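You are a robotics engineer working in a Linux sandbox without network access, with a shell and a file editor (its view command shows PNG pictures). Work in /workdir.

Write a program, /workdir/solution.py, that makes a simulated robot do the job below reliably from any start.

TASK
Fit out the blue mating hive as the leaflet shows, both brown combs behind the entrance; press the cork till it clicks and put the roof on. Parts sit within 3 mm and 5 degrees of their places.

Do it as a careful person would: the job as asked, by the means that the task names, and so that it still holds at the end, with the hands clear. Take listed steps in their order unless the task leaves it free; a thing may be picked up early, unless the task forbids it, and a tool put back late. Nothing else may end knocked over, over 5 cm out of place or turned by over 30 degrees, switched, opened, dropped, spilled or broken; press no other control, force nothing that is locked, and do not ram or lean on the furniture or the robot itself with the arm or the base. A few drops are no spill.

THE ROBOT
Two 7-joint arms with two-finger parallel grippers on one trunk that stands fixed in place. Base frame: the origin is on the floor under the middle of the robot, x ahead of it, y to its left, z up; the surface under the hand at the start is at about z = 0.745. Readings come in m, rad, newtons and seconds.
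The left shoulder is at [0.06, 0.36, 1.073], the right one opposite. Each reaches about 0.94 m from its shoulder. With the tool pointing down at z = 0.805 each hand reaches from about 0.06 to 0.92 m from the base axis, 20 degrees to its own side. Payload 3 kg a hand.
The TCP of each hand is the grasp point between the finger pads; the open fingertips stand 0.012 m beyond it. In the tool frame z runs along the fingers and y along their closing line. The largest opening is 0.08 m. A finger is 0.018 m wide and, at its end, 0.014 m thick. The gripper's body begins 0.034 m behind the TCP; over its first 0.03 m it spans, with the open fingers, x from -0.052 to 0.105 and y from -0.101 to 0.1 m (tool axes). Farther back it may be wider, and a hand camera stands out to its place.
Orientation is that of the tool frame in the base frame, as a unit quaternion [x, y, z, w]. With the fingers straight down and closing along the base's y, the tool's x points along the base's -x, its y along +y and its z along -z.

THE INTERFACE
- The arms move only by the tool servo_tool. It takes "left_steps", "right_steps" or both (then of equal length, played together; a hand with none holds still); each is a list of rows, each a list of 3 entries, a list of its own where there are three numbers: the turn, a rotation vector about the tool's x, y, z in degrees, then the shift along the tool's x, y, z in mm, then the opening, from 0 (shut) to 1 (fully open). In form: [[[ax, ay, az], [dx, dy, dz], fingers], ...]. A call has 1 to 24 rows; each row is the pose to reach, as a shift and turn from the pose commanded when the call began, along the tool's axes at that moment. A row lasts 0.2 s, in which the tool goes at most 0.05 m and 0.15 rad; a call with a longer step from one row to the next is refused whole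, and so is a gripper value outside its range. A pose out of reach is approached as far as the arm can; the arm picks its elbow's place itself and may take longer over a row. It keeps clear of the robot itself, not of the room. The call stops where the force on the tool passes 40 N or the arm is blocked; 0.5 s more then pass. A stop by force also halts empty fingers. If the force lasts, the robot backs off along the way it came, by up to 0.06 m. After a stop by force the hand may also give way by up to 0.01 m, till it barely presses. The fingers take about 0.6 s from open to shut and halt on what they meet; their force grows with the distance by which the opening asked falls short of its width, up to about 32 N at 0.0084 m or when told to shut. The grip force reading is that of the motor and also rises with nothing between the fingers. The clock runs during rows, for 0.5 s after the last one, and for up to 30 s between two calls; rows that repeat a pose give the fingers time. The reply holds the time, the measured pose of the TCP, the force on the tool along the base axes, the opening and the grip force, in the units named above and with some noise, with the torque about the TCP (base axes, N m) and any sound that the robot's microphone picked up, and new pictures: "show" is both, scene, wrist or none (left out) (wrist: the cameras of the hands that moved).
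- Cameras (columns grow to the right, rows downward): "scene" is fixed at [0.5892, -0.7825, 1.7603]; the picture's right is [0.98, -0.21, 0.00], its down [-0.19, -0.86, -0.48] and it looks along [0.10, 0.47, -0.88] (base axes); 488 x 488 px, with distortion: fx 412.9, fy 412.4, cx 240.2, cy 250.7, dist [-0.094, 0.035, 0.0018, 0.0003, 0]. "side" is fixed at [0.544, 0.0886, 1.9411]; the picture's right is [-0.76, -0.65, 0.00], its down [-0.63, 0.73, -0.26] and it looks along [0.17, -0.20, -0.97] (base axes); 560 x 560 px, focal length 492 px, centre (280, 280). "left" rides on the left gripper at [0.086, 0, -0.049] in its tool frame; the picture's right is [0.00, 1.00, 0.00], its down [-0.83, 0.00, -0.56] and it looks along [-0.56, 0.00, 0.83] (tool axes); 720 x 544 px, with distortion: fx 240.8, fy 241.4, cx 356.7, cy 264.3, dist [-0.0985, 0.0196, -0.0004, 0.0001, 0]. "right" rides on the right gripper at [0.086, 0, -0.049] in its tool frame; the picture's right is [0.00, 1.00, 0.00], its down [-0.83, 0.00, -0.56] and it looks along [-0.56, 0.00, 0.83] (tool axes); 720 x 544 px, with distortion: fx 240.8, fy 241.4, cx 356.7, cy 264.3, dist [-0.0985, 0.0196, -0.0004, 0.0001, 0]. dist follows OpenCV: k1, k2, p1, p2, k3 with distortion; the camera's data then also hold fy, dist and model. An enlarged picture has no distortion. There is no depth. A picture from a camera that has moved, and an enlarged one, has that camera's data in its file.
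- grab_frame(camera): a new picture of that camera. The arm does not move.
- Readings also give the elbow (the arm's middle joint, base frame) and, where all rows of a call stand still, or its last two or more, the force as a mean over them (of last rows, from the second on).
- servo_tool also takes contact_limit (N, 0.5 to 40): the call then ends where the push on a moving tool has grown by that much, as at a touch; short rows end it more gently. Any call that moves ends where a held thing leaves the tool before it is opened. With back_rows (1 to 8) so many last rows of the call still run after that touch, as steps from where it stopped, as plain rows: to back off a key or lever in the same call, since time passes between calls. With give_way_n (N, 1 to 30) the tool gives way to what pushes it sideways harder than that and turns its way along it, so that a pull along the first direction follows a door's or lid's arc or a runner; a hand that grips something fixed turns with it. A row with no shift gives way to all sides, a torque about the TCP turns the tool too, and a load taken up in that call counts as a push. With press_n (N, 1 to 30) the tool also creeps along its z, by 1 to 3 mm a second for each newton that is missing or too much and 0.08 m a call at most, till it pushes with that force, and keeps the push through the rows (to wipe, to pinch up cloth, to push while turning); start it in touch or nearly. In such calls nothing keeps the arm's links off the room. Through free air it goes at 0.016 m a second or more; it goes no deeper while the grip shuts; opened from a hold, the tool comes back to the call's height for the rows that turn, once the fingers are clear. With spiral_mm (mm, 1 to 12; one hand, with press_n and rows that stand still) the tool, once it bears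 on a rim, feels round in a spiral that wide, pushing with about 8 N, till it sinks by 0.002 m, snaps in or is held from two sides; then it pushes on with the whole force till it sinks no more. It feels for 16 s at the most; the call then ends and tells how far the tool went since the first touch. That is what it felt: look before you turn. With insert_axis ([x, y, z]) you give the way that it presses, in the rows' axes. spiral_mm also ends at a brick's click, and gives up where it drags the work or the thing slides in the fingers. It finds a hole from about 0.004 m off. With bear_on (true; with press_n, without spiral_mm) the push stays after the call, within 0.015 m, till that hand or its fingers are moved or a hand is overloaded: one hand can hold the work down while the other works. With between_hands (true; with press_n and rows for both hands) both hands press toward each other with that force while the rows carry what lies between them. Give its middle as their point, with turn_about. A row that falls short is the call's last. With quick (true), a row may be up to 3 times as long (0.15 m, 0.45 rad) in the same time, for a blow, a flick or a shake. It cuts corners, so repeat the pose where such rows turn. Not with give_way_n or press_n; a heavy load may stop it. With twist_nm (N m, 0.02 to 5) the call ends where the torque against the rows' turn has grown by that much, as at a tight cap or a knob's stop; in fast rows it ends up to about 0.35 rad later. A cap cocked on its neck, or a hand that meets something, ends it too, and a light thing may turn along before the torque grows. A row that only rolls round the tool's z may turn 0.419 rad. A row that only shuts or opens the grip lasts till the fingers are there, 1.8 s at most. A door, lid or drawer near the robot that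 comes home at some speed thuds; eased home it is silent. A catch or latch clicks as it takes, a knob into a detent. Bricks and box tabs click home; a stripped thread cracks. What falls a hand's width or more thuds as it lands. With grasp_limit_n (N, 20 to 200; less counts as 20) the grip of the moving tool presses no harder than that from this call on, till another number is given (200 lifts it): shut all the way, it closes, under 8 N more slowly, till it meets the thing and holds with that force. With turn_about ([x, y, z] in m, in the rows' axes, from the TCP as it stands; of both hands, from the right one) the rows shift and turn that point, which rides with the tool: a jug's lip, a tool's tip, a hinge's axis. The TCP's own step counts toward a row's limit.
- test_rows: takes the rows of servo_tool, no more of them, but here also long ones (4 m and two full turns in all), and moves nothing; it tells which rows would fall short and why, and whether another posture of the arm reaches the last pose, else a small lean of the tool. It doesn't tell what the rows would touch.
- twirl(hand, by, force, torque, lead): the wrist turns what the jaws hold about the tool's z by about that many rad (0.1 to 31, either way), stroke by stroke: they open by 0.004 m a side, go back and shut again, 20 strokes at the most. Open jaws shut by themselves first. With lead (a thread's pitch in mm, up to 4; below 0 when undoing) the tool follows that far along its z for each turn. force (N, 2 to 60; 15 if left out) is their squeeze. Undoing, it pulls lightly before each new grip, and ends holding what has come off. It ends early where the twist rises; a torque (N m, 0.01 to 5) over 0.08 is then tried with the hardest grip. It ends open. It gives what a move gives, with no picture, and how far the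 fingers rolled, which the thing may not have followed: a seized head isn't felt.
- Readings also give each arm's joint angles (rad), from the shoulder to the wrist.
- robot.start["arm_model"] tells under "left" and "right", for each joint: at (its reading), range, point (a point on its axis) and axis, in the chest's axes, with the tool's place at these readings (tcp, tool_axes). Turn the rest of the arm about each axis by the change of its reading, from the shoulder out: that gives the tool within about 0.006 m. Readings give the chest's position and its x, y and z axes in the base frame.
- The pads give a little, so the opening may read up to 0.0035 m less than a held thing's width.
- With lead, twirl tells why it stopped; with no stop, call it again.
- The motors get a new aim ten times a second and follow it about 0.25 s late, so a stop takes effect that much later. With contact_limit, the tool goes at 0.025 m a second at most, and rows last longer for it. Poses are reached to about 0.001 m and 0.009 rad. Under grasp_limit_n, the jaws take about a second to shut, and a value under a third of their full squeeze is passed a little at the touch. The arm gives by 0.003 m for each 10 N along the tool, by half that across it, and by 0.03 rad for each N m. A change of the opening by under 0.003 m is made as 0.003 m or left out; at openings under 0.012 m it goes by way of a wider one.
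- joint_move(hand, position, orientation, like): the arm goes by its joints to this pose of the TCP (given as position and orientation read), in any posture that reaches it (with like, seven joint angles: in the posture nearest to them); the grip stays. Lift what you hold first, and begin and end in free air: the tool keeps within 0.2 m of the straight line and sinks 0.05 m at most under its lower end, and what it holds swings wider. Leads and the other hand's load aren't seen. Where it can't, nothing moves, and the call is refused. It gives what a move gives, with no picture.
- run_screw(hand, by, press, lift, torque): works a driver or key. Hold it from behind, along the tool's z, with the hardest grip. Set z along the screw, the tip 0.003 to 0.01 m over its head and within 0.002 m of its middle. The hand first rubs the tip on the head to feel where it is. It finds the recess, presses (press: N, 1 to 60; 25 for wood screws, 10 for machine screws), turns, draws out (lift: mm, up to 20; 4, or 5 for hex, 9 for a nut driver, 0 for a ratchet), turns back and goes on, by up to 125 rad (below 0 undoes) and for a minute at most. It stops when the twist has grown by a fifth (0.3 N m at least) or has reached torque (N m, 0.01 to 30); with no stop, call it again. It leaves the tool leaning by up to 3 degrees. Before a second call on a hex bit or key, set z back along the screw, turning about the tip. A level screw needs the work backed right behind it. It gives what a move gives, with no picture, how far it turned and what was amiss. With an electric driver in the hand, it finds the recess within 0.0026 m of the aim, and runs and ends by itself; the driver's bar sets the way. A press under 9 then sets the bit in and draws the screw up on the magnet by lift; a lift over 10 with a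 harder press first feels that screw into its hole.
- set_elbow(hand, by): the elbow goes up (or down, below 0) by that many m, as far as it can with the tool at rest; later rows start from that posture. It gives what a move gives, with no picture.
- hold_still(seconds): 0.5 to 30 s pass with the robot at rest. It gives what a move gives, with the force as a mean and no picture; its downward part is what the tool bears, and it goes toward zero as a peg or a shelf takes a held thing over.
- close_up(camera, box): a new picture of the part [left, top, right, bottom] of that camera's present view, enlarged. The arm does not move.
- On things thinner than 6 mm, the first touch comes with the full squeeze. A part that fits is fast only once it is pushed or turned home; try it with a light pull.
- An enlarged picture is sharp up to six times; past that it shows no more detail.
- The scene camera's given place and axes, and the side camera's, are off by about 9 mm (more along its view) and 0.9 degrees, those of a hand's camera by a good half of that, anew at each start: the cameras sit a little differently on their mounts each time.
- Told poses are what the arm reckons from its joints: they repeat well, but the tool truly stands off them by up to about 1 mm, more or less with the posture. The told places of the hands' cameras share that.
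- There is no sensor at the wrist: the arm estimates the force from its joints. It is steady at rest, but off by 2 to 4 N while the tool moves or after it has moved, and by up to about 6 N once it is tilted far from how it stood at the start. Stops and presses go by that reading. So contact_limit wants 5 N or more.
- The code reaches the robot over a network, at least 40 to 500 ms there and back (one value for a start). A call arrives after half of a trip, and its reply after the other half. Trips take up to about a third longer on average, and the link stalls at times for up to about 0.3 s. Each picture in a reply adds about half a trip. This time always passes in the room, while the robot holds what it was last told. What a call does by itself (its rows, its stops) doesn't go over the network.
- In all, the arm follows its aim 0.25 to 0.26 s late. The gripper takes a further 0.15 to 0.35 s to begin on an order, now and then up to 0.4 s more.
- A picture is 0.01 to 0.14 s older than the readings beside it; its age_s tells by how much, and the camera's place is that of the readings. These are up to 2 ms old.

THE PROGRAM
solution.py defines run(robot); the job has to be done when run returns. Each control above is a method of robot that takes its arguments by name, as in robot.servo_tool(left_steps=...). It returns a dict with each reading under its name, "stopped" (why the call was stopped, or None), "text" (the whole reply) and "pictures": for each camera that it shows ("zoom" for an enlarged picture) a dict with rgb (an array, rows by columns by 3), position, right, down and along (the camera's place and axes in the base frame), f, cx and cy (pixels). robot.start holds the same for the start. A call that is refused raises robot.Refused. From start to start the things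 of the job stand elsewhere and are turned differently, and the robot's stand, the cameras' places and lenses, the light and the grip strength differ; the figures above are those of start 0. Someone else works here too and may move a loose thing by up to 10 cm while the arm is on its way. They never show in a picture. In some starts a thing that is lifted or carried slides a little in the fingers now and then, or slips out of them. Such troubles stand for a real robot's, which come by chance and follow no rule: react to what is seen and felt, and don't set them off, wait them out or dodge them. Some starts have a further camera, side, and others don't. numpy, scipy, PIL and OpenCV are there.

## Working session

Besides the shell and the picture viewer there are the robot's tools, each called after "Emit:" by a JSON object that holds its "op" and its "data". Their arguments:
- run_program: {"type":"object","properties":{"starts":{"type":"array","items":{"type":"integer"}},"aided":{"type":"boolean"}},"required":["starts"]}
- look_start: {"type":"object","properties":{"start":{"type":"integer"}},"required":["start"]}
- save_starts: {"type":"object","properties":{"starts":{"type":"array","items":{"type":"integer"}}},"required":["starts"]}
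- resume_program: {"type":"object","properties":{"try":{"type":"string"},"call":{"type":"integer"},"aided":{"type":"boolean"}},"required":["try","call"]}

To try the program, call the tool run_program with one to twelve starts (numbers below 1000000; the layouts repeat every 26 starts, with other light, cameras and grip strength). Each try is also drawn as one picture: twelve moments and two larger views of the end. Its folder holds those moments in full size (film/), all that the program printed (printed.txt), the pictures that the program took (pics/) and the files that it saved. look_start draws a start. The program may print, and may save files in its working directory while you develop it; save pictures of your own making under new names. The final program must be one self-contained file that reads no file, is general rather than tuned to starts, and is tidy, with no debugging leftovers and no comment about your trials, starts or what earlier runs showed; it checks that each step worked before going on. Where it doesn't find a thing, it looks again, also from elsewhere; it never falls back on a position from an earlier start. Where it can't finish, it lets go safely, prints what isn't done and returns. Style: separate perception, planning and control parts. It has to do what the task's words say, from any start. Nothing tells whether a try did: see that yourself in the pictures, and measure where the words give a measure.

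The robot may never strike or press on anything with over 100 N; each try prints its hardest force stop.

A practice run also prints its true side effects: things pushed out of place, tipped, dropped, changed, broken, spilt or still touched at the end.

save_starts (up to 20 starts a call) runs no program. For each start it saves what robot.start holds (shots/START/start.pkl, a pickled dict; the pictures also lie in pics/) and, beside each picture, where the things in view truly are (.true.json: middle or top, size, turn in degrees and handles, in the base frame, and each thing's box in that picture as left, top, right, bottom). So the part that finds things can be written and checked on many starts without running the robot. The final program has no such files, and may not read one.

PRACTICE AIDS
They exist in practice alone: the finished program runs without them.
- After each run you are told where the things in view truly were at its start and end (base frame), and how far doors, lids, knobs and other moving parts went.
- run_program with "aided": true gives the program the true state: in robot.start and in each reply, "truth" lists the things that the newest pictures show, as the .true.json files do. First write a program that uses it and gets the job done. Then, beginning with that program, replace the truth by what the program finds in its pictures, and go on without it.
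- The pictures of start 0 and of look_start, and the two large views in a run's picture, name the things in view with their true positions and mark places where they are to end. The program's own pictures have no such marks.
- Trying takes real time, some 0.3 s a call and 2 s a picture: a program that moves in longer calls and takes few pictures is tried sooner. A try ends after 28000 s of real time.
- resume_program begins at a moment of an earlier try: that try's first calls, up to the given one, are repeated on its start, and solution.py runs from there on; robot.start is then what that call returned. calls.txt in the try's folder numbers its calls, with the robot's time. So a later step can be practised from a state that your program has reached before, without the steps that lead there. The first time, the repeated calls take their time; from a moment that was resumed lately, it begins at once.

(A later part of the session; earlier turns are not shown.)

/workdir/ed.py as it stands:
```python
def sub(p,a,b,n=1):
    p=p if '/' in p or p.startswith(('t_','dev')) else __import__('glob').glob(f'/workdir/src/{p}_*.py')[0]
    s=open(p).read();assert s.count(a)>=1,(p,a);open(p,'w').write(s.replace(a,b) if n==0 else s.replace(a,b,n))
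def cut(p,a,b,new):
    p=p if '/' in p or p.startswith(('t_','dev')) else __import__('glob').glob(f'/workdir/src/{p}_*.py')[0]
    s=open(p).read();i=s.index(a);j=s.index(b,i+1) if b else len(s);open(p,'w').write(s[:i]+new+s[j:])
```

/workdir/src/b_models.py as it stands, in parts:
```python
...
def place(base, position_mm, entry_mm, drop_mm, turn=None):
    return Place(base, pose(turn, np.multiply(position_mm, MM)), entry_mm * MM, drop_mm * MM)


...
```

```bash
cd /workdir && cat src/g1_room.py src/g3_pushes.py; sed -n 75,215p src/g2_grasps.py
```

```text
# ======================================================================================
# Planning, part 2: room to move and places to look from
# ======================================================================================

EASY_SPAN = 0.775       # up to this far from its shoulder, a hand can point straight down
HAND_ROOM = 35 * MM     # between a travelling hand and the highest thing
LOAD_ROOM = 18 * MM     # a part is carried low, so that it has not far to fall
INWARD = 0.11           # and this far behind the front of the known table top, so that it would land on it


class Relief:
    """The height of what stands on the table, on a millimetre grid."""
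    CORNER, SIZE = np.array([0.3, -1.0]), np.array([900, 1800])

    def __init__(self, bodies):
        self.heights, self.widened, self.rooms = np.full(self.SIZE, TABLE, np.float32), {}, {}
        for body in bodies:
            for piece in body.solid.pieces:
                self.add(piece, body.pose)

    def cells(self, points):
        return np.clip(np.rint((points[..., :2] - self.CORNER) / MM).astype(int), 0, self.SIZE - 1)

    def add(self, piece, at):
        cells = self.cells(apply(at, piece.points))
        window = tuple(slice(low, high + 1) for low, high in zip(cells.min(0), cells.max(0)))
        grid = np.stack(np.mgrid[window], axis=-1) * MM + self.CORNER
        normals = piece.normals @ at[:3, :3].T
        under = normals[:, 2] < -1e-6
        levels = ((piece.offsets + normals @ at[:3, 3] - grid @ normals[:, :2].T)
                  / np.where(under, normals[:, 2], np.maximum(normals[:, 2], 1e-6)))
        top, bottom = levels[..., ~under].min(2), levels[..., under].max(2)
        self.heights[window] = np.maximum(self.heights[window], np.where(top >= bottom, top, 0))

    def under(self, points, margin_mm=0, sign=1):
        """The greatest height (times the sign) within a margin of each point."""
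        if (margin_mm, sign) not in self.widened:
            shape = cv2.MORPH_ELLIPSE if margin_mm < 10 else cv2.MORPH_RECT
            kernel = cv2.getStructuringElement(shape, (2 * margin_mm + 1,) * 2)
            self.widened[margin_mm, sign] = cv2.dilate(sign * self.heights, kernel)
        cells = self.cells(points)
        return self.widened[margin_mm, sign][cells[..., 0], cells[..., 1]]

    def rise(self, frames, points, margin_mm):
        """How far each frame has to go up for its points to be clear."""
        placed = apply_all(frames, points)
        return (self.under(placed, margin_mm) - placed[..., 2]).max(1)

    def gripper_rise(self, tools, opening, margin_mm):
        fingers = self.rise(tools, finger_solid(round(opening / MM)).skin(3 * MM), margin_mm)
        return np.maximum(fingers, self.rise(tools, PALM.skin(11 * MM), margin_mm + 4) + 1 * MM) + margin_mm * MM / 2

    def hides(self, eyes, target):
        """From which of these points the target can't be seen."""
        sight = target + np.linspace(0.06, 1, 40)[:, None, None] * (eyes - target)
        return (self.under(sight) > sight[..., 2]).any(0)

    def room(self, points, height):
        """How far each point lies from anything that is higher than this."""
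        if height not in self.rooms:
            clear = (self.heights <= TABLE + height).astype(np.uint8)
            self.rooms[height] = cv2.distanceTransform(clear, cv2.DIST_L2, 5) * MM
        cells = self.cells(points)
        return self.rooms[height][cells[..., 0], cells[..., 1]]

    def crowding(self, points):
        """How much of the table around each point is taken up by things that stand higher than the boards."""
        taken = np.argwhere(self.heights[::4, ::4] > TABLE + 2 * BOARD) * 4 * MM + self.CORNER
        spread = np.linalg.norm(points[..., None, :2] - taken, axis=-1) / (45 * MM)
        return np.exp(-spread ** 2 / 2).sum(-1) * (4 / 45) ** 2 / (2 * np.pi)


def poses_at(turn, spots):
    poses = np.tile(turn, (len(spots), 1, 1))
    poses[:, :3, 3] += spots
    return poses


def remoteness(arms, points):
    """A cost for points that grows toward the end of these arms' reach."""
    return sum(ramp(arm.chain.span(points), 0.68, 0.88) for arm in arms)


def awkwardness(relief, arm, points):
    """A cost for places to take a thing from."""
    return (3 * ramp(relief.room(points, 2 * BOARD), 0.12, 0) + 12 * relief.crowding(points)
            + 2 * remoteness([arm], points) + 40 * np.maximum(arm.chain.span(points) - EASY_SPAN + 0.02, 0))


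def scattered(spots, costs, count=4):
    """The indices of the best spots that lie well apart."""
    for _ in range(count):
        if np.isfinite(costs).any():
            yield costs.argmin()
            costs = np.where(np.linalg.norm(spots - spots[costs.argmin()], axis=1) < 70 * MM, np.inf, costs)


def level_poses(world, relief, arms, solid, turn):
    """Poses of a thing, turned like this, on some of the roomiest level spots; with the cost of each spot."""
    spots = world.table_spots()
    spots[:, 2] = relief.under(spots)
    spots = spots[spots[:, 2] < TABLE + BOARD + 2 * MM]
    costs = (2 * remoteness(arms, spots) + 3 * ramp(relief.room(spots, 2 * BOARD), 0.14, 0)
             + 2 * ramp(world.overhang(spots), -0.06, 0))
    poses = poses_at(set_down(solid, pose(turn) @ shift(*-solid.centre), 0), spots)
    footprints = apply_all(poses, solid.skin(solid.radius / 5))
    level = ((relief.under(footprints, 12).max(1) < spots[:, 2] + 1.5 * MM)
             & (-relief.under(footprints, 12, -1).max(1) > spots[:, 2] - 1.5 * MM))
    return [(poses[k], costs[k]) for k in scattered(spots, np.where(level, costs, np.inf))]


def safe_level(arm, tools, ceiling):
    """The height that the TCP has to keep for the gripper, turned like these, and its load to pass over everything."""
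    def reach_down(points):
        return float((np.array(tools)[:, 2, 3] - apply_all(np.array(tools), points)[..., 2].min(1)).max())
    hand = reach_down(np.vstack([PALM.points, finger_solid(round(max(arm.width, arm.opening) / MM)).points]))
    return ceiling + max(hand + HAND_ROOM, reach_down(arm.held.corners) + LOAD_ROOM if arm.held else 0)


def at_least(tool, level):
    return moved(tool, EZ * max(level - tool[2, 3], 0))


def bent_inward(world, chain, way):
    """A way that bends off the table's front edge, as far as the arm allows."""
    line_x = world.table_spots()[:, 0].min() + INWARD

    def bent(depth, share):
        tool = way(share)
        return moved(tool, EX * np.clip(line_x - tool[0, 3], 0, depth * np.sin(np.pi * share).clip(0) ** 0.8))

    for depth in np.array([0.3, 0.15]) * distance(way(0), way(1)):
        tools = np.array([bent(depth, share) for share in np.linspace(0.1, 0.9, 9)])
        if depth > 15 * MM and chain.reaches(tools, spare=30 * MM).all() and np.isfinite(chain.strain(tools)).all():
            return functools.partial(bent, depth)
    return way


def viewpoint(arm, target, heading, height, ceiling, relief=None, slant=0.4):
    """A tool pose in reach from which the camera sees the target, as nearly as may be from that side and height."""
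    tools, costs = [], []
    for turn, ahead, aside, scale in itertools.product(np.arange(-180, 180, 20) * DEG, (0, -0.25, 0.3),
                                                       (0, -0.45, 0.45, -0.9, 0.9), (1, 1.4, 1.9)):
        eye = target + rot(EZ, heading + turn) @ np.array([-slant - ahead, aside, 1]) * height * scale
        tools.append(tool_pose(eye, heading + turn) @ shift(*-CAMERA_ON_TOOL[:3, 3]))
        costs.append(abs(turn) * 1.5 + abs(ahead) * 2 + abs(aside) * 1.5 + (scale - 1) * 2)
    tools, costs = np.array(tools), np.array(costs)
    tools[:, 2, 3] = np.maximum(tools[:, 2, 3], safe_level(arm, tools[:1], ceiling))
    if relief:
        costs += 3 * relief.hides(apply_all(tools, CAMERA_ON_TOOL[None, :3, 3])[:, 0], target)
    if arm.held:
        eye = CAMERA_ON_TOOL[:3, 3]
        sights = np.einsum("nij,ni->nj", tools[:, :3, :3], target - tools[:, :3, 3]) - eye
        costs += 5 * (cast(eye, unit(sights), [arm.held])[3] >= 0)
    costs += arm.chain.strain(tools) / 2 + np.where(tools[:, 0, 3] < 0.4, np.inf, 0)
    ranked = np.argsort(costs)[:min(np.isfinite(costs).sum(), 60)]
    return next(iter(tools[ranked[arm.chain.reaches(tools[ranked])]]), None) if len(ranked) else None


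def watches(tool, target):
    """Whether the camera has this point well in view from a distance."""
    seen = apply(inverse(tool @ CAMERA_ON_TOOL), target)
    return 0.33 < seen[2] < 0.6 and abs(seen[0]) < 0.5 * seen[2] and -0.6 * seen[2] < seen[1] < 0.1 * seen[2]


def watching_pose(arm, target, facing, ceiling):
    """A pose on the arm's own side from which it sees the target from low down, best along the facing line."""
    tools, costs = [], []
    for azimuth, way in itertools.product(np.arange(60, 131, 10) * DEG, (0.35, 0.42)):
        heading = np.copysign(azimuth, arm.chain.shoulder[1]) + np.pi
        sight = rot(EZ, heading) @ EX
        tool = tool_pose(np.r_[(target - way * sight)[:2], 0], heading, sight - EZ)
        tools.append(at_least(tool, safe_level(arm, [tool], ceiling + 50 * MM)))
        costs.append(abs(azimuth - 100 * DEG) + 5 * way - 2 * abs(sight @ facing))
    tools = np.array(tools)
    own_side = np.sign(arm.chain.shoulder[1]) * tools[:, 1, 3] > -0.15
    costs = np.where(arm.chain.reaches(tools) & own_side & (tools[:, 0, 3] > 0.45), costs, np.inf)
    return tools[costs.argmin()] if np.isfinite(costs.min()) else None


def in_the_way(other, start, goal):
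    """Whether an idle arm stands near, or on the wrong side of, the working hand's way."""
    hand = np.array([(0, 0, 0), (0, 0, -0.2)])
    way = np.vstack(np.linspace(apply(start, hand), apply(goal, hand), 12)) - other.aim[:3, 3]
    side = np.sign(other.chain.shoulder[1])
    return np.linalg.norm(way[:, :2], axis=1).min() < 0.26 or (side * way[:, 1]).max() > -0.15


def parking_pose(arm):
    return tool_pose(arm.chain.shoulder + (0.56, np.copysign(0.26, arm.chain.shoulder[1]), 0.04), 0)
# ======================================================================================
# Planning, part 4: pressing on things and moving them along the table
# ======================================================================================

TELLING_PARTS = ("feeder", "excluder", "yellow frame 1", "gate", "inner cover", "cell holder", "cork", "roof")


def fingertip_poses(arm, relief, point):
    """Tool poses that set the shut fingertips on a point, and their costs."""
    slants = [(0, 0), (10, 0), *itertools.product((20, 30, 40, 48, 54), (0, -25, 25))]
    bearing = arm.chain.bearing(point)
    directions = [rot(EZ, bearing + aside * DEG) @ rot(EY, -lean * DEG) @ -EZ for lean, aside in slants]
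    tools = np.array([tool_pose(point, heading * DEG, direction)
                      for direction in directions for heading in range(0, 360, 15)])
    tips = apply_all(tools, finger_solid(0).points)
    lowest = tips[..., 2] < tips[..., 2].min(1, keepdims=True) + 0.5 * MM
    tools[:, :3, 3] += point - (tips * lowest[..., None]).sum(1) / lowest.sum(1, keepdims=True)
    high = tools.copy()
    high[:, 2, 3] = HIVE_TOP + 0.085
    able = arm.chain.reaches(tools, relief) & arm.chain.reaches(high) & (relief.gripper_rise(tools, 0, 1) < 3 * MM)
    tight = relief.gripper_rise(tools, 0, 6) > 5 * MM
    return tools, np.where(able, arm.chain.strain(tools) + 2 * tight, np.inf)


def fingertip_pose(arms, relief, point):
    """The arm and the tool pose that best set the shut fingertips on a point."""
    options = [(costs.min(), arm, tools[costs.argmin()]) for arm in arms
               for tools, costs in [fingertip_poses(arm, relief, point)]]
    cost, arm, tool = min(options, key=lambda option: option[0])
    if np.isinf(cost):
        raise Setback("no hand can get at it")
    return arm, tool


def way_into_reach(arms, body, least=0.0):
    """The arm nearest to a thing, and the way toward it that brings the thing into easy reach."""
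    arm = min(arms, key=lambda arm: arm.chain.span(body.middle))
    return arm, -rot(EZ, arm.chain.bearing(body.middle)) @ EX * max(arm.chain.span(body.middle) - EASY_SPAN, least)


def slides_freely(world, name, way):
    body = world[name]
    path = poses_at(moved(body.pose, EZ * 3 * MM), np.linspace(0.1, 1, 10)[:, None] * way)
    points = apply_all(path, body.solid.skin(body.solid.radius / 8))
    return least_gap(points, world.without(name, *world.riders(name))) > 0


def headings_of(world):
    """Directions all round, among them those along and across the rack."""
    rack = yaw_of(world["frame board"].pose) if "frame board" in world.bodies else 0
    return rack + np.arange(0, 360, 15) * DEG


def ways_out(world, arm, name, lengths):
    """The ways along which a thing can slide to a handier place, and the cost of each place; the best first."""
    middle, relief = world[name].middle, Relief(world.without(name, *world.riders(name)))
    ways = np.array([rot(EZ, heading) @ EX * length for heading in headings_of(world) for length in lengths])
    costs = awkwardness(relief, arm, middle + ways)
    good = ((costs < awkwardness(relief, arm, middle) - 0.3)
            & (world.overhang(middle + ways) < max(world.overhang(middle), -10 * MM)))
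    order = [k for k in np.argsort(costs) if good[k] and slides_freely(world, name, ways[k])]
    return ways[order], costs[order]


def leading_spots(body, way):
    """Points on a thing's top, a little short of the edge that goes ahead along this way."""
    points = body.middle + np.arange(0, body.solid.radius, 4 * MM)[:, None] * unit(way)
    points[:, 2] = Relief([body]).under(points)
    on_top = points[body.solid.gaps(apply(inverse(body.pose), points), 5 * MM) < 1 * MM]
    return on_top[np.argsort(np.abs(np.arange(len(on_top)) - (len(on_top) - 6)))[:11:2]]


def plan_drag(world, arms, name):
    """The arm, its pose for pressing on a thing's top, and the way along which the thing is to trail it; or None."""
    relief, others = Relief(world.without()), Relief(world.without(name, *world.riders(name)))
    arm, straight = way_into_reach(arms, world[name], 25 * MM)
    for way in [straight] if KINDS[name].lid else ways_out(world, arm, name, (0.03, 0.06, 0.1, 0.15))[0][:12]:
        for point in leading_spots(world[name], way):
            tools, costs = fingertip_poses(arm, relief, point)
            for share in (0.25, 0.5, 0.75, 1):
                able = np.flatnonzero(np.isfinite(costs))
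                onward = shift(*share * way) @ tools[able]
                if len(able):
                    costs[able[(others.gripper_rise(onward, 0, 3) > 0) | ~arm.chain.reaches(onward, others)]] = np.inf
            if np.isfinite(costs.min()):
                return arm, tools[costs.argmin()], way
    return None


def plan_centring(world, name):
    """A spot on a seated part's top and the way to slide it, if the part lies off the middle of its seat."""
    body, seat = world[name], world.goal(LEAFLET[name])
    way, angle = offset_of(name, body.pose, seat)
    if way < 1.7 * MM and angle < 3 * DEG:
        return None
    now = min(twins_of(name, body.pose), key=lambda twin: angle_between(twin, seat))
    spots = body.solid.high * [(0, share, 1) for share in ((-0.6, 0.6) if angle > 2.5 * DEG else (0,))]
    ways = (apply(seat, spots) - apply(now, spots)) * (1, 1, 0)
    best = np.linalg.norm(ways, axis=1).argmax()
    return apply(now, spots[best]), ways[best]


def trouble_with(world, arms, at):
    """How hard the parts that are still to come would be to fit with the hive at this pose."""
    trial, total = world.copy(), 0.0
    trial.put("hive", at)
    for name, where in LEAFLET.items():
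        if name in TELLING_PARTS and name in trial.bodies and trial.bases.get(name) != where.base:
            planner, start = Planner(trial, arms, name, where), trial[name].pose
            if KINDS[name].lid:
                start = moved(start, way_into_reach(arms, trial[name])[1])
            total += min(planner.onward(start), planner.endings.min() + 2 * REGRASP_COST, 50)
        trial.put(name, trial.goal(where))
        trial.bases[name] = where.base
    return total


def hive_moves(world, arms):
    """For each of some turns, the roomiest pose in reach that the hive can be slid to; the easiest first."""
    hive, others = world["hive"], world.without("hive", *world.riders("hive"))
    drawn = [body.at(moved(body.pose, way_into_reach(arms, body)[1])) for body in others if KINDS[body.name].lid]
    relief, later = Relief(others), Relief(others + drawn)
    rim = hive.solid.skin(6 * MM)
    rim = rim[(rim[:, 2] < 5 * MM) & (np.abs(rim[:, :2]) > (0.11, 0.055)).any(1)] * (1, 1, 0)
    spots, moves = world.table_spots(), []
    for turn in np.array([0, -20, 20, -45, 45, -70, 70, -100, 100]) * DEG:
        poses = poses_at(pose(rot(EZ, yaw_of(hive.pose) + turn)), spots)
        rims = apply_all(poses, rim)
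        room = later.room(rims, 2 * MM).min(1)
        costs = (4 * remoteness(arms, spots) + 3 * ramp(room, 60 * MM, 0) + abs(turn)
                 + 3 * np.linalg.norm(spots - hive.pose[:3, 3], axis=1) + 9 * (room < 8 * MM))
        costs[world.overhang(rims).max(1) > 40 * MM] = np.inf
        for k in np.argsort(costs)[:min(np.isfinite(costs).sum(), 40)]:
            path = np.array([between(hive.pose, poses[k], share) for share in np.linspace(0.1, 1, 16)])
            if relief.under(apply_all(path, rim), 2).max() < TABLE + 2 * MM:
                moves.append((costs[k], poses[k]))
                break
    return [at for _, at in sorted(moves, key=lambda move: move[0])]


def plan_hive_move(world, arms, failed):
    """The leg that slides the hive to where the job is plainly easier, or None."""
    least, best = trouble_with(world, arms, world["hive"].pose) - REGRASP_COST, None
    for at in hive_moves(world, arms)[:6]:
        trouble = trouble_with(world, arms, at) + angle_between(at, world["hive"].pose)
        leg = Planner(world, arms, "hive", Place(None, at)).from_table(failed) if trouble < least else None
        if leg:
            least, best = trouble, leg
    return best
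            low, high = self.tools[chosen], self.tools[chosen]
            high[:, 2, 3] = CARRY_LEVEL
            able = chain.reaches(np.concatenate([low, high]), self.relief).reshape(2, -1).all(0)
            cost[chosen] += np.where(able, 0, np.inf)
        best = cost.argmin(0)
        return Rating(cost.min(0), self.twins[best])


@dataclass
class Rating:
    """For one arm and each grasp of a thing at a pose: what it costs, and the twin of that pose to use."""
    cost: np.ndarray
    twin: np.ndarray


@dataclass
class Leg:
    """One carry of a part: by which arm and grasp, from which pose and to which place."""
    cost: float
    arm: object
    grasp: Grasp
    start: np.ndarray
    where: Place


class Planner:
    """Finds how to bring one part to its place: in one carry, or by putting it down for a new grip."""

    def __init__(self, world, arms, name, final):
        self.world, self.arms, self.name, self.final = world, arms, name, final
        self.kind, self.relief = KINDS[name], Relief(world.without(name, *world.riders(name)))
        self.grasps = grasps_of(self.kind)
        for rider in world.riders(name):
            solid, into = KINDS[rider].solid, inverse(world[rider].pose) @ world[name].pose
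            self.grasps = [grasp for grasp in self.grasps if solid.gaps(apply(
                into @ grasp.hold, swept_points(grasp.width / MM, grasp.opening / MM)), 1 * MM).min() > 0.4 * MM]

    def taking(self, at):
        body = body_of(self.name, at)
        return Berth(self.name, at, self.grasps, self.relief, 0, np.r_[body.middle[:2], body.corners[:, 2].max()])

    def putting(self, where, grasps):
        goal = self.world.goal(where)
        bottom = goal[:3, 3] if where.base else body_of(self.name, goal).middle
        return Berth(self.name, goal, grasps, self.relief, where.drop, bottom + EZ * (where.entry + 6 * MM))

    def costs(self, berth):
        """The cost of each grasp (columns) for each arm (rows)."""
        return np.array([berth.rating(arm.chain).cost for arm in self.arms])

    def endings(self):
        return self.costs(self.putting(self.final, self.grasps))

    def onward(self, at):
        """The cost of bringing the part from this pose to its place in one carry."""
        return (self.costs(self.taking(at)) + self.endings).min()

    def stopovers(self):
        """Places to put the part down, the pose that it then takes, and a cost: its empty stands and roomy spots."""
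        world, kind = self.world, self.kind
        taken = [body.middle for body in world.without(self.name)]
        for stand in world.stands(self.name):
            if min(norm(body_of(self.name, world.goal(stand)).middle - middle) for middle in taken) > 20 * MM:
                yield [stand], world.goal(stand), REGRASP_COST
        for up, yaw in itertools.product(kind.rests, np.arange(0, 360, 45) * DEG):
            for at, cost in level_poses(world, self.relief, self.arms, kind.solid, rot(EZ, yaw) @ align(up, EZ)):
                level = apply(at, kind.solid.points)[:, 2].min()
                falling = [Place(None, set_down(kind.solid, at @ pose(align(brink, up)), level), drop=4 * MM)
                           for brink in kind.brinks if up is kind.rests[0]]
                yield [Place(None, at, drop=13 * MM), *falling], at, REGRASP_COST + cost / 2

    def takings(self):
        """Each stopover, with what it costs each arm to take the part from there by each grasp."""
        return [(where, taking + cost + 2 * (k > 0)) for places, at, cost in self.stopovers()
                for taking in [self.costs(self.taking(at))] for k, where in enumerate(places)]

    def detours(self):
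        """Like endings, but the part may be put down on its way, up to three times."""
        putting = functools.lru_cache(maxsize=None)(lambda where: self.costs(self.putting(where, self.grasps)))
        costs = self.endings
        for _ in range(3 if self.kind.brinks else 1):
            onward = [(where, (taking + costs).min()) for where, taking in self.takings]
            costs = np.min([costs, *(putting(where) + cost for where, cost in onward if np.isfinite(cost))], axis=0)
        return costs

    @property
    def routes(self):
        """Each stopover, with the cost of going on from there to the part's place; the cheapest first."""
        return sorted(((where, (taking + self.detours).min()) for where, taking in self.takings), key=lambda x: x[1])

    def best_leg(self, grasps, holds):
        """The best first carry, given for each arm a Rating of how it can come to hold the part by these grasps."""
        def leg_to(where):
            berth, legs = self.putting(where, grasps), []
            base = self.world[where.base].pose if where.base else np.eye(4)
            for arm, hold in holds.items():
                putting = berth.rating(arm.chain)
                k = int((hold.cost + putting.cost).argmin())
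                legs.append(Leg(hold.cost[k] + putting.cost[k], arm, grasps[k], hold.twin[k],
                                replace(where, seat=inverse(base) @ putting.twin[k])))
            return min(legs, key=lambda leg: leg.cost)

        best = leg_to(self.final)
        for where, onward in self.routes if best.cost > REGRASP_COST + 5 else ():
            if onward < best.cost:
                leg = leg_to(where)
                best = min(best, replace(leg, cost=leg.cost + onward), key=lambda leg: leg.cost)
        return best if np.isfinite(best.cost) else None

    def from_table(self, failed):
        """Grasps that are like one that failed cost more."""
        if not self.grasps:
            return None
        berth = self.taking(self.world[self.name].pose)
        berth.cost += [1.5 * sum(angle_between(grasp.hold, other.hold) < 20 * DEG for other in failed) ** 2
                       + failed.count(grasp) for grasp in self.grasps]
        holds = {arm: berth.rating(arm.chain) for arm in self.arms}
        able = np.isfinite([hold.cost for hold in holds.values()]).any(0)
        if not able.any():
            return None
        holds = {arm: Rating(hold.cost[able], hold.twin[able]) for arm, hold in holds.items()}
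        return self.best_leg(list(itertools.compress(self.grasps, able)), holds)

    def lifting(self):
        """The easiest way to take the part up, as a leg with no place to go to; or None."""
        berth = self.taking(self.world[self.name].pose)
        legs = [Leg(hold.cost.min(), arm, self.grasps[hold.cost.argmin()], hold.twin[hold.cost.argmin()], None)
                for arm in self.arms for hold in [berth.rating(arm.chain)]]
        return min((leg for leg in legs if np.isfinite(leg.cost)), key=lambda leg: leg.cost, default=None)

    def from_hand(self, arm):
        grasp = replace(arm.grasp, hold=inverse(arm.held.pose))
        return self.best_leg([grasp], {arm: Rating(np.zeros(1), arm.load.pose[None])})
```

```bash
cd /workdir && sed -i 's/\btrial\b/sketch/g' src/g3_pushes.py src/g4_tight.py && cat build.py && head -12 solution.py; awk 'length>120{print FILENAME": "FNR}' src/*.py
```

```text
"""python3 build.py [tail.py ...]: joins src/*.py (and development tails) into solution.py"""
import glob,sys
parts=[open(f).read().strip('\n') for f in sorted(glob.glob('/workdir/src/*.py'))+sys.argv[1:]]
text='\n\n\n'.join(parts)+'\n';compile(text,'solution.py','exec')
open('/workdir/solution.py','w').write(text);print(text.count('\n'),'lines')
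import copy
import contextlib
import functools
import itertools
from dataclasses import dataclass, field, replace

import cv2
import numpy as np
from scipy import ndimage
from scipy.optimize import least_squares
from scipy.spatial import ConvexHull
from scipy.spatial.transform import Rotation
```

```bash
cd /workdir && python3 - <<'E'
from ed import *
sub('a','''import copy
import contextlib
''','''"""Fits out the mating hive as the leaflet shows.

Perception fits models of the things to the edges in the hand cameras' pictures. Planning chooses the arm, the grasp
and the way for each part from these poses. Control carries the plans out by sight and feel, and the job goes through
the leaflet's steps, looking after each one whether the part sits in its place.
"""
import contextlib
import copy
''')
E
python3 build.py t_log.py; rm -rf runs/041_start66/pics runs/042_start66/pics; df -h /workdir | tail -1
```

```text
3253 lines
/dev/vda        252G   18G   64G  22% /
```

Emit:
{"op": "run_program", "data": {"starts": [74,75,76,77,78,79,80,81,82,83,84,85]}}

```text
start 74: the program ran to its end; ended at 1119 s after 439 calls; force stops 0; side effects: none; picture: runs/043_start74/film.png
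truly, at the start (base frame, m): mating hive body middle [0.746, -0.133, 0.795], turned -131.0 degrees; yellow foundation frame middle [0.83, -0.433, 0.804], turned -87.0 degrees; brown comb frame middle [0.835, -0.562, 0.804], turned -87.0 degrees; brown comb frame middle [0.828, -0.39, 0.804], turned -87.0 degrees; yellow foundation frame middle [0.831, -0.476, 0.804], turned -87.0 degrees; yellow foundation frame middle [0.833, -0.519, 0.804], turned -87.0 degrees; queen excluder middle [0.825, -0.337, 0.799], turned -87.0 degrees; hive feeder middle [0.698, -0.558, 0.799], turned -87.0 degrees; bee fondant middle [0.694, -0.478, 0.79], turned -87.0 degrees; entrance gate middle [0.664, -0.323, 0.76], turned -157.0 degrees; inner cover middle [0.721, 0.195, 0.767], turned -72.0 degrees; queen cell holder middle [0.714, -0.43, 0.783], turned -76.0 degrees; hive roof middle [0.903, 0.262, 0.788], turned -83.0 degrees; feed hole cork middle [0.716, -0.347, 0.794], turned -87.0 degrees
truly, at the end (base frame, m): mating hive body middle [0.693, -0.106, 0.795], turned -86.0 degrees; yellow foundation frame middle [0.706, -0.106, 0.799], turned -86.0 degrees; brown comb frame middle [0.704, -0.074, 0.799], turned -86.0 degrees; brown comb frame middle [0.7, -0.042, 0.799], turned -85.0 degrees; yellow foundation frame middle [0.708, -0.138, 0.799], turned -86.0 degrees; yellow foundation frame middle [0.698, -0.01, 0.799], turned -86.0 degrees; queen excluder middle [0.709, -0.156, 0.795], turned -86.0 degrees; hive feeder middle [0.713, -0.19, 0.795], turned -85.0 degrees; bee fondant middle [0.712, -0.189, 0.79], turned -85.0 degrees; entrance gate middle [0.631, -0.064, 0.779], turned -85.0 degrees; inner cover middle [0.706, -0.106, 0.849], turned -85.0 degrees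; queen cell holder middle [0.702, -0.058, 0.838], turned 89.0 degrees; hive roof middle [0.706, -0.105, 0.862], turned -85.0 degrees; feed hole cork middle [0.712, -0.19, 0.847], turned -69.0 degrees; frame board middle [0.765, -0.455, 0.79], turned -87.0 degrees
                                                                                                                                                                                                                                                                                                                                                                                                                                                                                                                                                                                                                                                                                                                                                                                                                                                                                                                                                                                                                                                                                                                                                                                                                                                                                                                                                                                                                                                                                                                                                                                                                                                                                                                                                                                                                                                                                                                                                                                                                                                                                                                                                                                                                       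                                                                                                                                                                                                             fondant: the right arm did not get there: stopped in row 9 (right hand|cell holder: the cell holder is not where it was|The hive is fitted out.
[439 2487s] end

start 75: the program ran to its end; ended at 908 s after 394 calls; force stops 0; side effects: none; picture: runs/043_start75/film.png
truly, at the start (base frame, m): mating hive body middle [0.78, -0.095, 0.795], turned 95.0 degrees; yellow foundation frame middle [0.788, -0.434, 0.804], turned -92.0 degrees; brown comb frame middle [0.784, -0.563, 0.804], turned -92.0 degrees; brown comb frame middle [0.789, -0.391, 0.804], turned -92.0 degrees; yellow foundation frame middle [0.787, -0.477, 0.804], turned -92.0 degrees; yellow foundation frame middle [0.785, -0.52, 0.804], turned -92.0 degrees; queen excluder middle [0.791, -0.338, 0.799], turned -92.0 degrees; hive feeder middle [0.646, -0.564, 0.799], turned -61.0 degrees; bee fondant middle [0.65, -0.468, 0.79], turned -92.0 degrees; entrance gate middle [0.593, -0.344, 0.763], turned -121.0 degrees; inner cover middle [0.666, 0.229, 0.767], turned -85.0 degrees; queen cell holder middle [0.679, -0.394, 0.784], turned -92.0 degrees; hive roof middle [0.891, 0.234, 0.788], turned -38.0 degrees; feed hole cork middle [0.681, -0.339, 0.794], turned -92.0 degrees; hive roof board middle [0.746, 0.236, 0.751], turned -85.0 degrees; frame board middle [0.722, -0.45, 0.79], turned -92.0 degrees
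truly, at the end (base frame, m): mating hive body middle [0.694, -0.049, 0.795], turned 165.0 degrees; yellow foundation frame middle [0.783, -0.085, 0.799], turned -15.0 degrees; brown comb frame middle [0.721, -0.067, 0.799], turned -15.0 degrees; brown comb frame middle [0.751, -0.077, 0.799], turned -15.0 degrees; yellow foundation frame middle [0.69, -0.061, 0.799], turned -15.0 degrees; yellow foundation frame middle [0.659, -0.053, 0.799], turned -15.0 degrees; queen excluder middle [0.641, -0.047, 0.795], turned -15.0 degrees; hive feeder middle [0.61, -0.038, 0.795], turned -15.0 degrees; bee fondant middle [0.611, -0.037, 0.79], turned -15.0 degrees; entrance gate middle [0.754, -0.004, 0.779], turned 165.0 degrees; inner cover middle [0.691, -0.061, 0.849], turned 165.0 degrees; queen cell holder middle [0.735, -0.074, 0.838], turned -77.0 degrees; hive roof middle [0.691, -0.06, 0.862], turned -15.0 degrees; feed hole cork middle [0.609, -0.04, 0.847], turned -62.0 degrees; frame board middle [0.723, -0.45, 0.79], turned -92.0 degrees
                                                                                                                                                                                                                                                                                                                                                                                                                                                                                                                                                                                                                                                                                                                                                                                                                                                                                                                                                                                                                                                                                                                                                                                                                                                                                                                                                                                       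                                                                                                                                                                                                                                                                                                                                                                                                                                                                                                                                                                                                                                                                                                                                                                                                                                                                                                                                                                                                                                                                                                                                                                     The hive is fitted out.
[394 2003s] end

start 76: the program ran to its end; ended at 752 s after 315 calls; force stops 0; side effects: none; picture: runs/043_start76/film.png
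truly, at the start (base frame, m): mating hive body middle [0.71, -0.079, 0.795], turned 133.0 degrees; yellow foundation frame middle [0.778, -0.417, 0.804], turned -85.0 degrees; brown comb frame middle [0.789, -0.546, 0.804], turned -85.0 degrees; brown comb frame middle [0.774, -0.374, 0.804], turned -85.0 degrees; yellow foundation frame middle [0.782, -0.46, 0.804], turned -85.0 degrees; yellow foundation frame middle [0.785, -0.503, 0.804], turned -85.0 degrees; queen excluder middle [0.77, -0.322, 0.799], turned -85.0 degrees; hive feeder middle [0.661, -0.537, 0.799], turned 89.0 degrees; bee fondant middle [0.645, -0.468, 0.79], turned -85.0 degrees; entrance gate middle [0.591, -0.369, 0.782], turned -85.0 degrees; inner cover middle [0.663, 0.244, 0.767], turned -88.0 degrees; queen cell holder middle [0.665, -0.391, 0.784], turned -85.0 degrees; hive roof middle [0.897, 0.232, 0.788], turned 162.0 degrees; feed hole cork middle [0.66, -0.336, 0.794], turned -85.0 degrees; hive roof board middle [0.8, 0.27, 0.751], turned -90.0 degrees
truly, at the end (base frame, m): mating hive body middle [0.71, -0.079, 0.795], turned 133.0 degrees; yellow foundation frame middle [0.766, -0.157, 0.799], turned -47.0 degrees; brown comb frame middle [0.743, -0.135, 0.799], turned -47.0 degrees; brown comb frame middle [0.723, -0.11, 0.799], turned -47.0 degrees; yellow foundation frame middle [0.679, -0.064, 0.799], turned -47.0 degrees; yellow foundation frame middle [0.7, -0.087, 0.799], turned -47.0 degrees; queen excluder middle [0.666, -0.049, 0.795], turned -47.0 degrees; hive feeder middle [0.643, -0.028, 0.795], turned 133.0 degrees; bee fondant middle [0.644, -0.026, 0.79], turned -48.0 degrees; entrance gate middle [0.785, -0.073, 0.779], turned 133.0 degrees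; inner cover middle [0.7, -0.089, 0.849], turned 133.0 degrees; queen cell holder middle [0.732, -0.124, 0.837], turned -70.0 degrees; hive roof middle [0.701, -0.089, 0.862], turned 133.0 degrees; feed hole cork middle [0.642, -0.027, 0.847], turned -55.0 degrees; frame board middle [0.715, -0.442, 0.79], turned -85.0 degrees
                                                                                                                                                                                                                                                                                                                                                                                                                                                                                                                                                                                                                                                                                                                                                                                                                                                                                                                                                                                                                                                                                                                                                                                                                                                                                                                                                                                                                                                                                                                                                                                                                                                                                                                                                                                                                                                                                                                                                                                                                                                                                                                                                      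                                                                                                                                                                                                                                                                                                                                                                                                      The hive is fitted out.
[315 1910s] end

start 77: the program ran to its end; ended at 926 s after 382 calls; force stops 0; side effects: none; picture: runs/043_start77/film.png
truly, at the start (base frame, m): mating hive body middle [0.76, -0.197, 0.795], turned -88.0 degrees; yellow foundation frame middle [0.796, -0.485, 0.804], turned -94.0 degrees; brown comb frame middle [0.787, -0.613, 0.804], turned -94.0 degrees; brown comb frame middle [0.8, -0.442, 0.804], turned -94.0 degrees; yellow foundation frame middle [0.793, -0.528, 0.804], turned -94.0 degrees; yellow foundation frame middle [0.79, -0.57, 0.804], turned -94.0 degrees; queen excluder middle [0.804, -0.389, 0.799], turned -94.0 degrees; hive feeder middle [0.638, -0.628, 0.799], turned 173.0 degrees; bee fondant middle [0.657, -0.513, 0.79], turned -94.0 degrees; entrance gate middle [0.594, -0.361, 0.754], turned -121.0 degrees; inner cover middle [0.634, 0.183, 0.764], turned -100.0 degrees; queen cell holder middle [0.689, -0.441, 0.784], turned -94.0 degrees; hive roof middle [0.874, 0.076, 0.788], turned -93.0 degrees; feed hole cork middle [0.693, -0.386, 0.794], turned -94.0 degrees; frame board middle [0.73, -0.499, 0.79], turned -94.0 degrees; hive roof board middle [0.805, 0.199, 0.751], turned -89.0 degrees
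truly, at the end (base frame, m): mating hive body middle [0.663, -0.18, 0.795], turned -88.0 degrees; yellow foundation frame middle [0.677, -0.212, 0.799], turned -89.0 degrees; brown comb frame middle [0.675, -0.148, 0.799], turned -89.0 degrees; brown comb frame middle [0.674, -0.116, 0.799], turned -88.0 degrees; yellow foundation frame middle [0.672, -0.085, 0.799], turned -89.0 degrees; yellow foundation frame middle [0.676, -0.18, 0.799], turned -88.0 degrees; queen excluder middle [0.677, -0.231, 0.795], turned -88.0 degrees; hive feeder middle [0.678, -0.263, 0.795], turned 91.0 degrees; bee fondant middle [0.678, -0.263, 0.79], turned -87.0 degrees; entrance gate middle [0.603, -0.135, 0.779], turned -88.0 degrees; inner cover middle [0.675, -0.181, 0.849], turned -88.0 degrees; queen cell holder middle [0.674, -0.133, 0.838], turned -79.0 degrees; hive roof middle [0.676, -0.179, 0.862], turned -88.0 degrees; feed hole cork middle [0.678, -0.265, 0.847], turned -93.0 degrees; frame board middle [0.732, -0.5, 0.79], turned -94.0 degrees
                                                                                                                                                                                                                                                                                                                                                                                                                                                                                                                                                                                                                                                                                                                                                                                                                                                                                                                                                                                                                                                                                                                                                                                                                                                                                                                                                                                       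                                                                                                                                                                                                                                                                                                                                                                                                                                                                                                                                                                                                                                                                                                                                                                                                                                                                                                                                                                                                                                                                                                                                                                     The hive is fitted out.
[382 2247s] end

start 78: the program ran to its end; ended at 1174 s after 417 calls; force stops 0; side effects: none; picture: runs/043_start78/film.png
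truly, at the start (base frame, m): mating hive body middle [0.718, -0.041, 0.795], turned 115.0 degrees; yellow foundation frame middle [0.807, -0.416, 0.804], turned -87.0 degrees; brown comb frame middle [0.815, -0.545, 0.804], turned -87.0 degrees; brown comb frame middle [0.805, -0.373, 0.804], turned -87.0 degrees; yellow foundation frame middle [0.81, -0.459, 0.804], turned -87.0 degrees; yellow foundation frame middle [0.812, -0.502, 0.804], turned -87.0 degrees; queen excluder middle [0.802, -0.32, 0.799], turned -87.0 degrees; hive feeder middle [0.663, -0.651, 0.77], turned 127.0 degrees; bee fondant middle [0.668, -0.441, 0.79], turned -93.0 degrees; entrance gate middle [0.594, -0.309, 0.751], turned -9.0 degrees; inner cover middle [0.72, 0.27, 0.767], turned -90.0 degrees; queen cell holder middle [0.658, -0.39, 0.78], turned -64.0 degrees; hive roof middle [0.87, 0.27, 0.788], turned -90.0 degrees; feed hole cork middle [0.692, -0.332, 0.794], turned -87.0 degrees; frame board middle [0.744, -0.439, 0.79], turned -87.0 degrees; hive roof board middle [0.8, 0.27, 0.751], turned -90.0 degrees
truly, at the end (base frame, m): mating hive body middle [0.718, -0.042, 0.795], turned 116.0 degrees; yellow foundation frame middle [0.748, -0.132, 0.799], turned -65.0 degrees; brown comb frame middle [0.734, -0.104, 0.799], turned -64.0 degrees; brown comb frame middle [0.721, -0.074, 0.799], turned -65.0 degrees; yellow foundation frame middle [0.706, -0.046, 0.799], turned -64.0 degrees; yellow foundation frame middle [0.693, -0.017, 0.799], turned -64.0 degrees; queen excluder middle [0.683, -0.001, 0.795], turned -64.0 degrees; hive feeder middle [0.669, 0.028, 0.795], turned -65.0 degrees; bee fondant middle [0.672, 0.03, 0.79], turned -67.0 degrees; entrance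 gate middle [0.791, -0.059, 0.779], turned 116.0 degrees; inner cover middle [0.707, -0.048, 0.849], turned 115.0 degrees; queen cell holder middle [0.726, -0.091, 0.838], turned -49.0 degrees; hive roof middle [0.706, -0.047, 0.862], turned -65.0 degrees; feed hole cork middle [0.671, 0.028, 0.847], turned -59.0 degrees; frame board middle [0.744, -0.439, 0.79], turned -87.0 degrees
                                                                                                                                                                                                                                                                                                                                                                                                                                                                                                                                                                                                                                                                                                                                                                                                                                                                                                                                                                                                                                                                                                                                                                                                                                                                                                                                                                                                                                                                                                                                                                                                                                                                                                                                                                                                                                                                                                                                                                                                                                                                                            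                                                                                                                                                                                                                                                                                                                                                                                                                                                                The hive is fitted out.
[417 2411s] end

start 79: the program ran to its end; ended at 816 s after 370 calls; force stops 0; side effects: none; picture: runs/043_start79/film.png
truly, at the start (base frame, m): mating hive body middle [0.699, -0.235, 0.795], turned -14.0 degrees; yellow foundation frame middle [0.795, -0.526, 0.804], turned -90.0 degrees; brown comb frame middle [0.795, -0.655, 0.804], turned -90.0 degrees; brown comb frame middle [0.795, -0.483, 0.804], turned -90.0 degrees; yellow foundation frame middle [0.795, -0.569, 0.804], turned -90.0 degrees; yellow foundation frame middle [0.795, -0.612, 0.804], turned -90.0 degrees; queen excluder middle [0.795, -0.43, 0.799], turned -90.0 degrees; hive feeder middle [0.625, -0.663, 0.799], turned 76.0 degrees; bee fondant middle [0.658, -0.565, 0.79], turned -90.0 degrees; entrance gate middle [0.613, -0.462, 0.782], turned -90.0 degrees; inner cover middle [0.666, 0.03, 0.767], turned 105.0 degrees; queen cell holder middle [0.638, -0.518, 0.766], turned -45.0 degrees; hive roof middle [0.861, 0.108, 0.788], turned -43.0 degrees; feed hole cork middle [0.685, -0.435, 0.794], turned -90.0 degrees; hive roof board middle [0.773, 0.157, 0.751], turned -73.0 degrees
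truly, at the end (base frame, m): mating hive body middle [0.699, -0.235, 0.795], turned -14.0 degrees; yellow foundation frame middle [0.702, -0.224, 0.799], turned -14.0 degrees; brown comb frame middle [0.673, -0.214, 0.799], turned -14.0 degrees; brown comb frame middle [0.64, -0.208, 0.799], turned -14.0 degrees; yellow foundation frame middle [0.733, -0.231, 0.799], turned -14.0 degrees; yellow foundation frame middle [0.61, -0.2, 0.799], turned -14.0 degrees; queen excluder middle [0.752, -0.235, 0.795], turned -14.0 degrees; hive feeder middle [0.782, -0.244, 0.795], turned 166.0 degrees; bee fondant middle [0.783, -0.245, 0.79], turned -16.0 degrees; entrance gate middle [0.639, -0.28, 0.779], turned -14.0 degrees; inner cover middle [0.702, -0.223, 0.849], turned -15.0 degrees; queen cell holder middle [0.657, -0.212, 0.838], turned 64.0 degrees; hive roof middle [0.702, -0.222, 0.862], turned -14.0 degrees; feed hole cork middle [0.784, -0.245, 0.847], turned -77.0 degrees; frame board middle [0.73, -0.545, 0.79], turned -90.0 degrees
                                                                                                                                                                                                                                                                                                                                                                                                                                                                                                                                                                                                                                                                                                                                                                                                                                                                                                                                                                                                                                                                                                                                                                                                                                                                                                                                                                                         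                                                                                                                                                                                                                                                                                                                                                                                                                                                                                                                                                                                                                                                                                                                                                                                                                                                                                                                                                                                                                                                                                                                                                                   The hive is fitted out.
[370 1845s] end

start 80: the program ran to its end; ended at 1069 s after 443 calls; force stops 0; side effects: none; picture: runs/043_start80/film.png
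truly, at the start (base frame, m): mating hive body middle [0.726, -0.172, 0.795], turned -107.0 degrees; yellow foundation frame middle [0.791, -0.513, 0.804], turned -91.0 degrees; brown comb frame middle [0.789, -0.642, 0.804], turned -91.0 degrees; brown comb frame middle [0.792, -0.47, 0.804], turned -91.0 degrees; yellow foundation frame middle [0.791, -0.556, 0.804], turned -91.0 degrees; yellow foundation frame middle [0.79, -0.599, 0.804], turned -91.0 degrees; queen excluder middle [0.793, -0.417, 0.799], turned -91.0 degrees; hive feeder middle [0.652, -0.63, 0.799], turned -91.0 degrees; bee fondant middle [0.654, -0.55, 0.79], turned -91.0 degrees; entrance gate middle [0.56, -0.396, 0.758], turned -7.0 degrees; inner cover middle [0.696, 0.098, 0.767], turned 98.0 degrees; queen cell holder middle [0.706, -0.499, 0.784], turned 143.0 degrees; hive roof middle [0.921, 0.078, 0.786], turned 90.0 degrees; feed hole cork middle [0.683, -0.42, 0.794], turned -91.0 degrees
truly, at the end (base frame, m): mating hive body middle [0.704, -0.16, 0.795], turned -7.0 degrees; yellow foundation frame middle [0.612, -0.138, 0.799], turned -7.0 degrees; brown comb frame middle [0.675, -0.144, 0.799], turned -7.0 degrees; brown comb frame middle [0.644, -0.14, 0.799], turned -7.0 degrees; yellow foundation frame middle [0.707, -0.149, 0.799], turned -7.0 degrees; yellow foundation frame middle [0.739, -0.153, 0.799], turned -7.0 degrees; queen excluder middle [0.758, -0.153, 0.795], turned -7.0 degrees; hive feeder middle [0.791, -0.159, 0.795], turned -7.0 degrees; bee fondant middle [0.79, -0.16, 0.79], turned -8.0 degrees; entrance gate middle [0.651, -0.213, 0.779], turned -7.0 degrees; inner cover middle [0.706, -0.149, 0.849], turned -7.0 degrees; queen cell holder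 middle [0.66, -0.143, 0.838], turned -51.0 degrees; hive roof middle [0.705, -0.148, 0.862], turned 173.0 degrees; feed hole cork middle [0.789, -0.159, 0.847], turned -60.0 degrees; frame board middle [0.726, -0.531, 0.79], turned -91.0 degrees
                                                                                                                                                                                                                                                                                                                                                                                                                                                                                                                                                                                                                                                                                                                                                                                                                                                                                                                                                                                                                                                                                                                                                                                                                                                                                                                                                                                                                                                                                                                                                                                                                                                                                                                                                                                                                                                                                                                                                                                                                                                                                                                                                                                                                                         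                                                                                                                                                                                                                                                     cell holder: the right hand touched something on its way down|The hive is fitted out.
[443 2198s] end

start 81: the program ran to its end; ended at 893 s after 356 calls; force stops 0; side effects: none; picture: runs/043_start81/film.png
truly, at the start (base frame, m): mating hive body middle [0.732, -0.14, 0.795], turned -47.0 degrees; yellow foundation frame middle [0.8, -0.48, 0.804], turned -91.0 degrees; brown comb frame middle [0.798, -0.609, 0.804], turned -91.0 degrees; brown comb frame middle [0.801, -0.437, 0.804], turned -91.0 degrees; yellow foundation frame middle [0.8, -0.523, 0.804], turned -91.0 degrees; yellow foundation frame middle [0.799, -0.566, 0.804], turned -91.0 degrees; queen excluder middle [0.802, -0.385, 0.799], turned -91.0 degrees; hive feeder middle [0.661, -0.597, 0.799], turned -91.0 degrees; bee fondant middle [0.645, -0.493, 0.79], turned -105.0 degrees; entrance gate middle [0.621, -0.345, 0.757], turned 0.0 degrees; inner cover middle [0.69, 0.178, 0.767], turned 101.0 degrees; queen cell holder middle [0.658, -0.427, 0.78], turned 177.0 degrees; hive roof middle [0.93, 0.184, 0.788], turned 39.0 degrees; feed hole cork middle [0.692, -0.388, 0.794], turned -91.0 degrees; hive roof board middle [0.8, 0.22, 0.751], turned -90.0 degrees
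truly, at the end (base frame, m): mating hive body middle [0.733, -0.14, 0.795], turned -48.0 degrees; yellow foundation frame middle [0.764, -0.156, 0.799], turned -48.0 degrees; brown comb frame middle [0.7, -0.085, 0.799], turned -48.0 degrees; brown comb frame middle [0.721, -0.109, 0.799], turned -47.0 degrees; yellow foundation frame middle [0.679, -0.061, 0.799], turned -48.0 degrees; yellow foundation frame middle [0.742, -0.132, 0.799], turned -48.0 degrees; queen excluder middle [0.777, -0.169, 0.795], turned -47.0 degrees; hive feeder middle [0.8, -0.195, 0.795], turned -47.0 degrees; bee fondant middle [0.801, -0.195, 0.79], turned -47.0 degrees; entrance gate middle [0.658, -0.146, 0.779], turned -48.0 degrees; inner cover middle [0.742, -0.133, 0.849], turned -48.0 degrees; queen cell holder middle [0.711, -0.099, 0.838], turned -168.0 degrees; hive roof middle [0.742, -0.132, 0.862], turned -47.0 degrees; feed hole cork middle [0.799, -0.196, 0.847], turned -63.0 degrees; frame board middle [0.735, -0.498, 0.79], turned -91.0 degrees
                                                                                                                                                                                                                                                                                                                                                                                                                                                                                                                                                                                                                                                                                                                                                                                                                                                                                                                                                                                                                                                                                                                                                                                                                                                                                                                                                                                      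                                                                                                                                                                                                                                                                                                                                                                                                                                                                                                                                                                                                                                                                                                                                                                                                                                                                                                                                                                                                                                                                                                                                                                      The hive is fitted out.
[356 2114s] end

start 82: the program ran to its end; ended at 852 s after 335 calls; force stops 0; side effects: none; picture: runs/043_start82/film.png
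truly, at the start (base frame, m): mating hive body middle [0.693, -0.219, 0.795], turned 58.0 degrees; yellow foundation frame middle [0.795, -0.526, 0.804], turned -90.0 degrees; brown comb frame middle [0.795, -0.655, 0.804], turned -90.0 degrees; brown comb frame middle [0.795, -0.483, 0.804], turned -90.0 degrees; yellow foundation frame middle [0.795, -0.569, 0.804], turned -90.0 degrees; yellow foundation frame middle [0.795, -0.612, 0.804], turned -90.0 degrees; queen excluder middle [0.795, -0.43, 0.799], turned -90.0 degrees; hive feeder middle [0.658, -0.645, 0.799], turned -90.0 degrees; bee fondant middle [0.642, -0.57, 0.79], turned -59.0 degrees; entrance gate middle [0.611, -0.44, 0.783], turned 67.0 degrees; inner cover middle [0.645, 0.062, 0.767], turned -40.0 degrees; queen cell holder middle [0.685, -0.49, 0.784], turned -90.0 degrees; hive roof middle [0.907, 0.128, 0.786], turned -92.0 degrees; feed hole cork middle [0.685, -0.435, 0.794], turned -90.0 degrees; hive roof board middle [0.772, 0.133, 0.751], turned -85.0 degrees
truly, at the end (base frame, m): mating hive body middle [0.627, -0.213, 0.795], turned 78.0 degrees; yellow foundation frame middle [0.614, -0.208, 0.799], turned -102.0 degrees; brown comb frame middle [0.609, -0.241, 0.799], turned -102.0 degrees; brown comb frame middle [0.603, -0.272, 0.799], turned -102.0 degrees; yellow foundation frame middle [0.622, -0.178, 0.799], turned -102.0 degrees; yellow foundation frame middle [0.596, -0.303, 0.799], turned -102.0 degrees; queen excluder middle [0.625, -0.16, 0.795], turned -102.0 degrees; hive feeder middle [0.632, -0.127, 0.795], turned -102.0 degrees; bee fondant middle [0.632, -0.126, 0.79], turned -100.0 degrees; entrance gate middle [0.675, -0.271, 0.779], turned 78.0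 degrees; inner cover middle [0.615, -0.211, 0.849], turned 78.0 degrees; queen cell holder middle [0.605, -0.258, 0.837], turned -64.0 degrees; hive roof middle [0.615, -0.209, 0.862], turned -102.0 degrees; feed hole cork middle [0.632, -0.129, 0.847], turned -72.0 degrees; frame board middle [0.73, -0.545, 0.79], turned -90.0 degrees
                                                                                                                                                                                                                                                                                                                                                                                                                                                                                                                                                                                                                                                                                                                                                                                                                                                                                                                                                                                                                                                                                                                                                                                                                                                                                                                                                                                                                                                                                                                                                                                                                                                                                                                                                                                                                                                                                                                                                                                                                                                                                                                                             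                                                                                                                                                                                                                                                                                                                                        yellow frame 1: the right arm did not get there: stopped in row 8 (rig|The hive is fitted out.
[335 2049s] end

start 83: the program ran to its end; ended at 1111 s after 463 calls; force stops 0; side effects: none; picture: runs/043_start83/film.png
truly, at the start (base frame, m): mating hive body middle [0.772, -0.145, 0.795], turned 72.0 degrees; yellow foundation frame middle [0.784, -0.475, 0.804], turned -85.0 degrees; brown comb frame middle [0.797, -0.604, 0.804], turned -85.0 degrees; brown comb frame middle [0.78, -0.433, 0.804], turned -85.0 degrees; yellow foundation frame middle [0.789, -0.518, 0.804], turned -85.0 degrees; yellow foundation frame middle [0.793, -0.561, 0.804], turned -85.0 degrees; queen excluder middle [0.775, -0.38, 0.799], turned -85.0 degrees; hive feeder middle [0.659, -0.607, 0.799], turned -85.0 degrees; bee fondant middle [0.652, -0.527, 0.79], turned -85.0 degrees; entrance gate middle [0.569, -0.45, 0.754], turned 15.0 degrees; inner cover middle [0.64, 0.194, 0.765], turned 92.0 degrees; queen cell holder middle [0.672, -0.45, 0.784], turned -85.0 degrees; hive roof middle [0.898, 0.195, 0.788], turned 1.0 degrees; feed hole cork middle [0.666, -0.395, 0.794], turned -85.0 degrees
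truly, at the end (base frame, m): mating hive body middle [0.657, -0.124, 0.795], turned 72.0 degrees; yellow foundation frame middle [0.655, -0.088, 0.799], turned -108.0 degrees; brown comb frame middle [0.625, -0.18, 0.799], turned -108.0 degrees; brown comb frame middle [0.637, -0.15, 0.799], turned -107.0 degrees; yellow foundation frame middle [0.616, -0.21, 0.799], turned -108.0 degrees; yellow foundation frame middle [0.645, -0.119, 0.799], turned -107.0 degrees; queen excluder middle [0.66, -0.07, 0.795], turned -108.0 degrees; hive feeder middle [0.672, -0.039, 0.795], turned -108.0 degrees; bee fondant middle [0.672, -0.04, 0.79], turned 72.0 degrees; entrance gate middle [0.699, -0.186, 0.779], turned 72.0 degrees; inner cover middle [0.644, -0.121, 0.849], turned 72.0 degrees; queen cell holder middle [0.63, -0.166, 0.838], turned -71.0 degrees; hive roof middle [0.645, -0.122, 0.862], turned -108.0 degrees; feed hole cork middle [0.67, -0.04, 0.847], turned -55.0 degrees; frame board middle [0.722, -0.501, 0.79], turned -84.0 degrees
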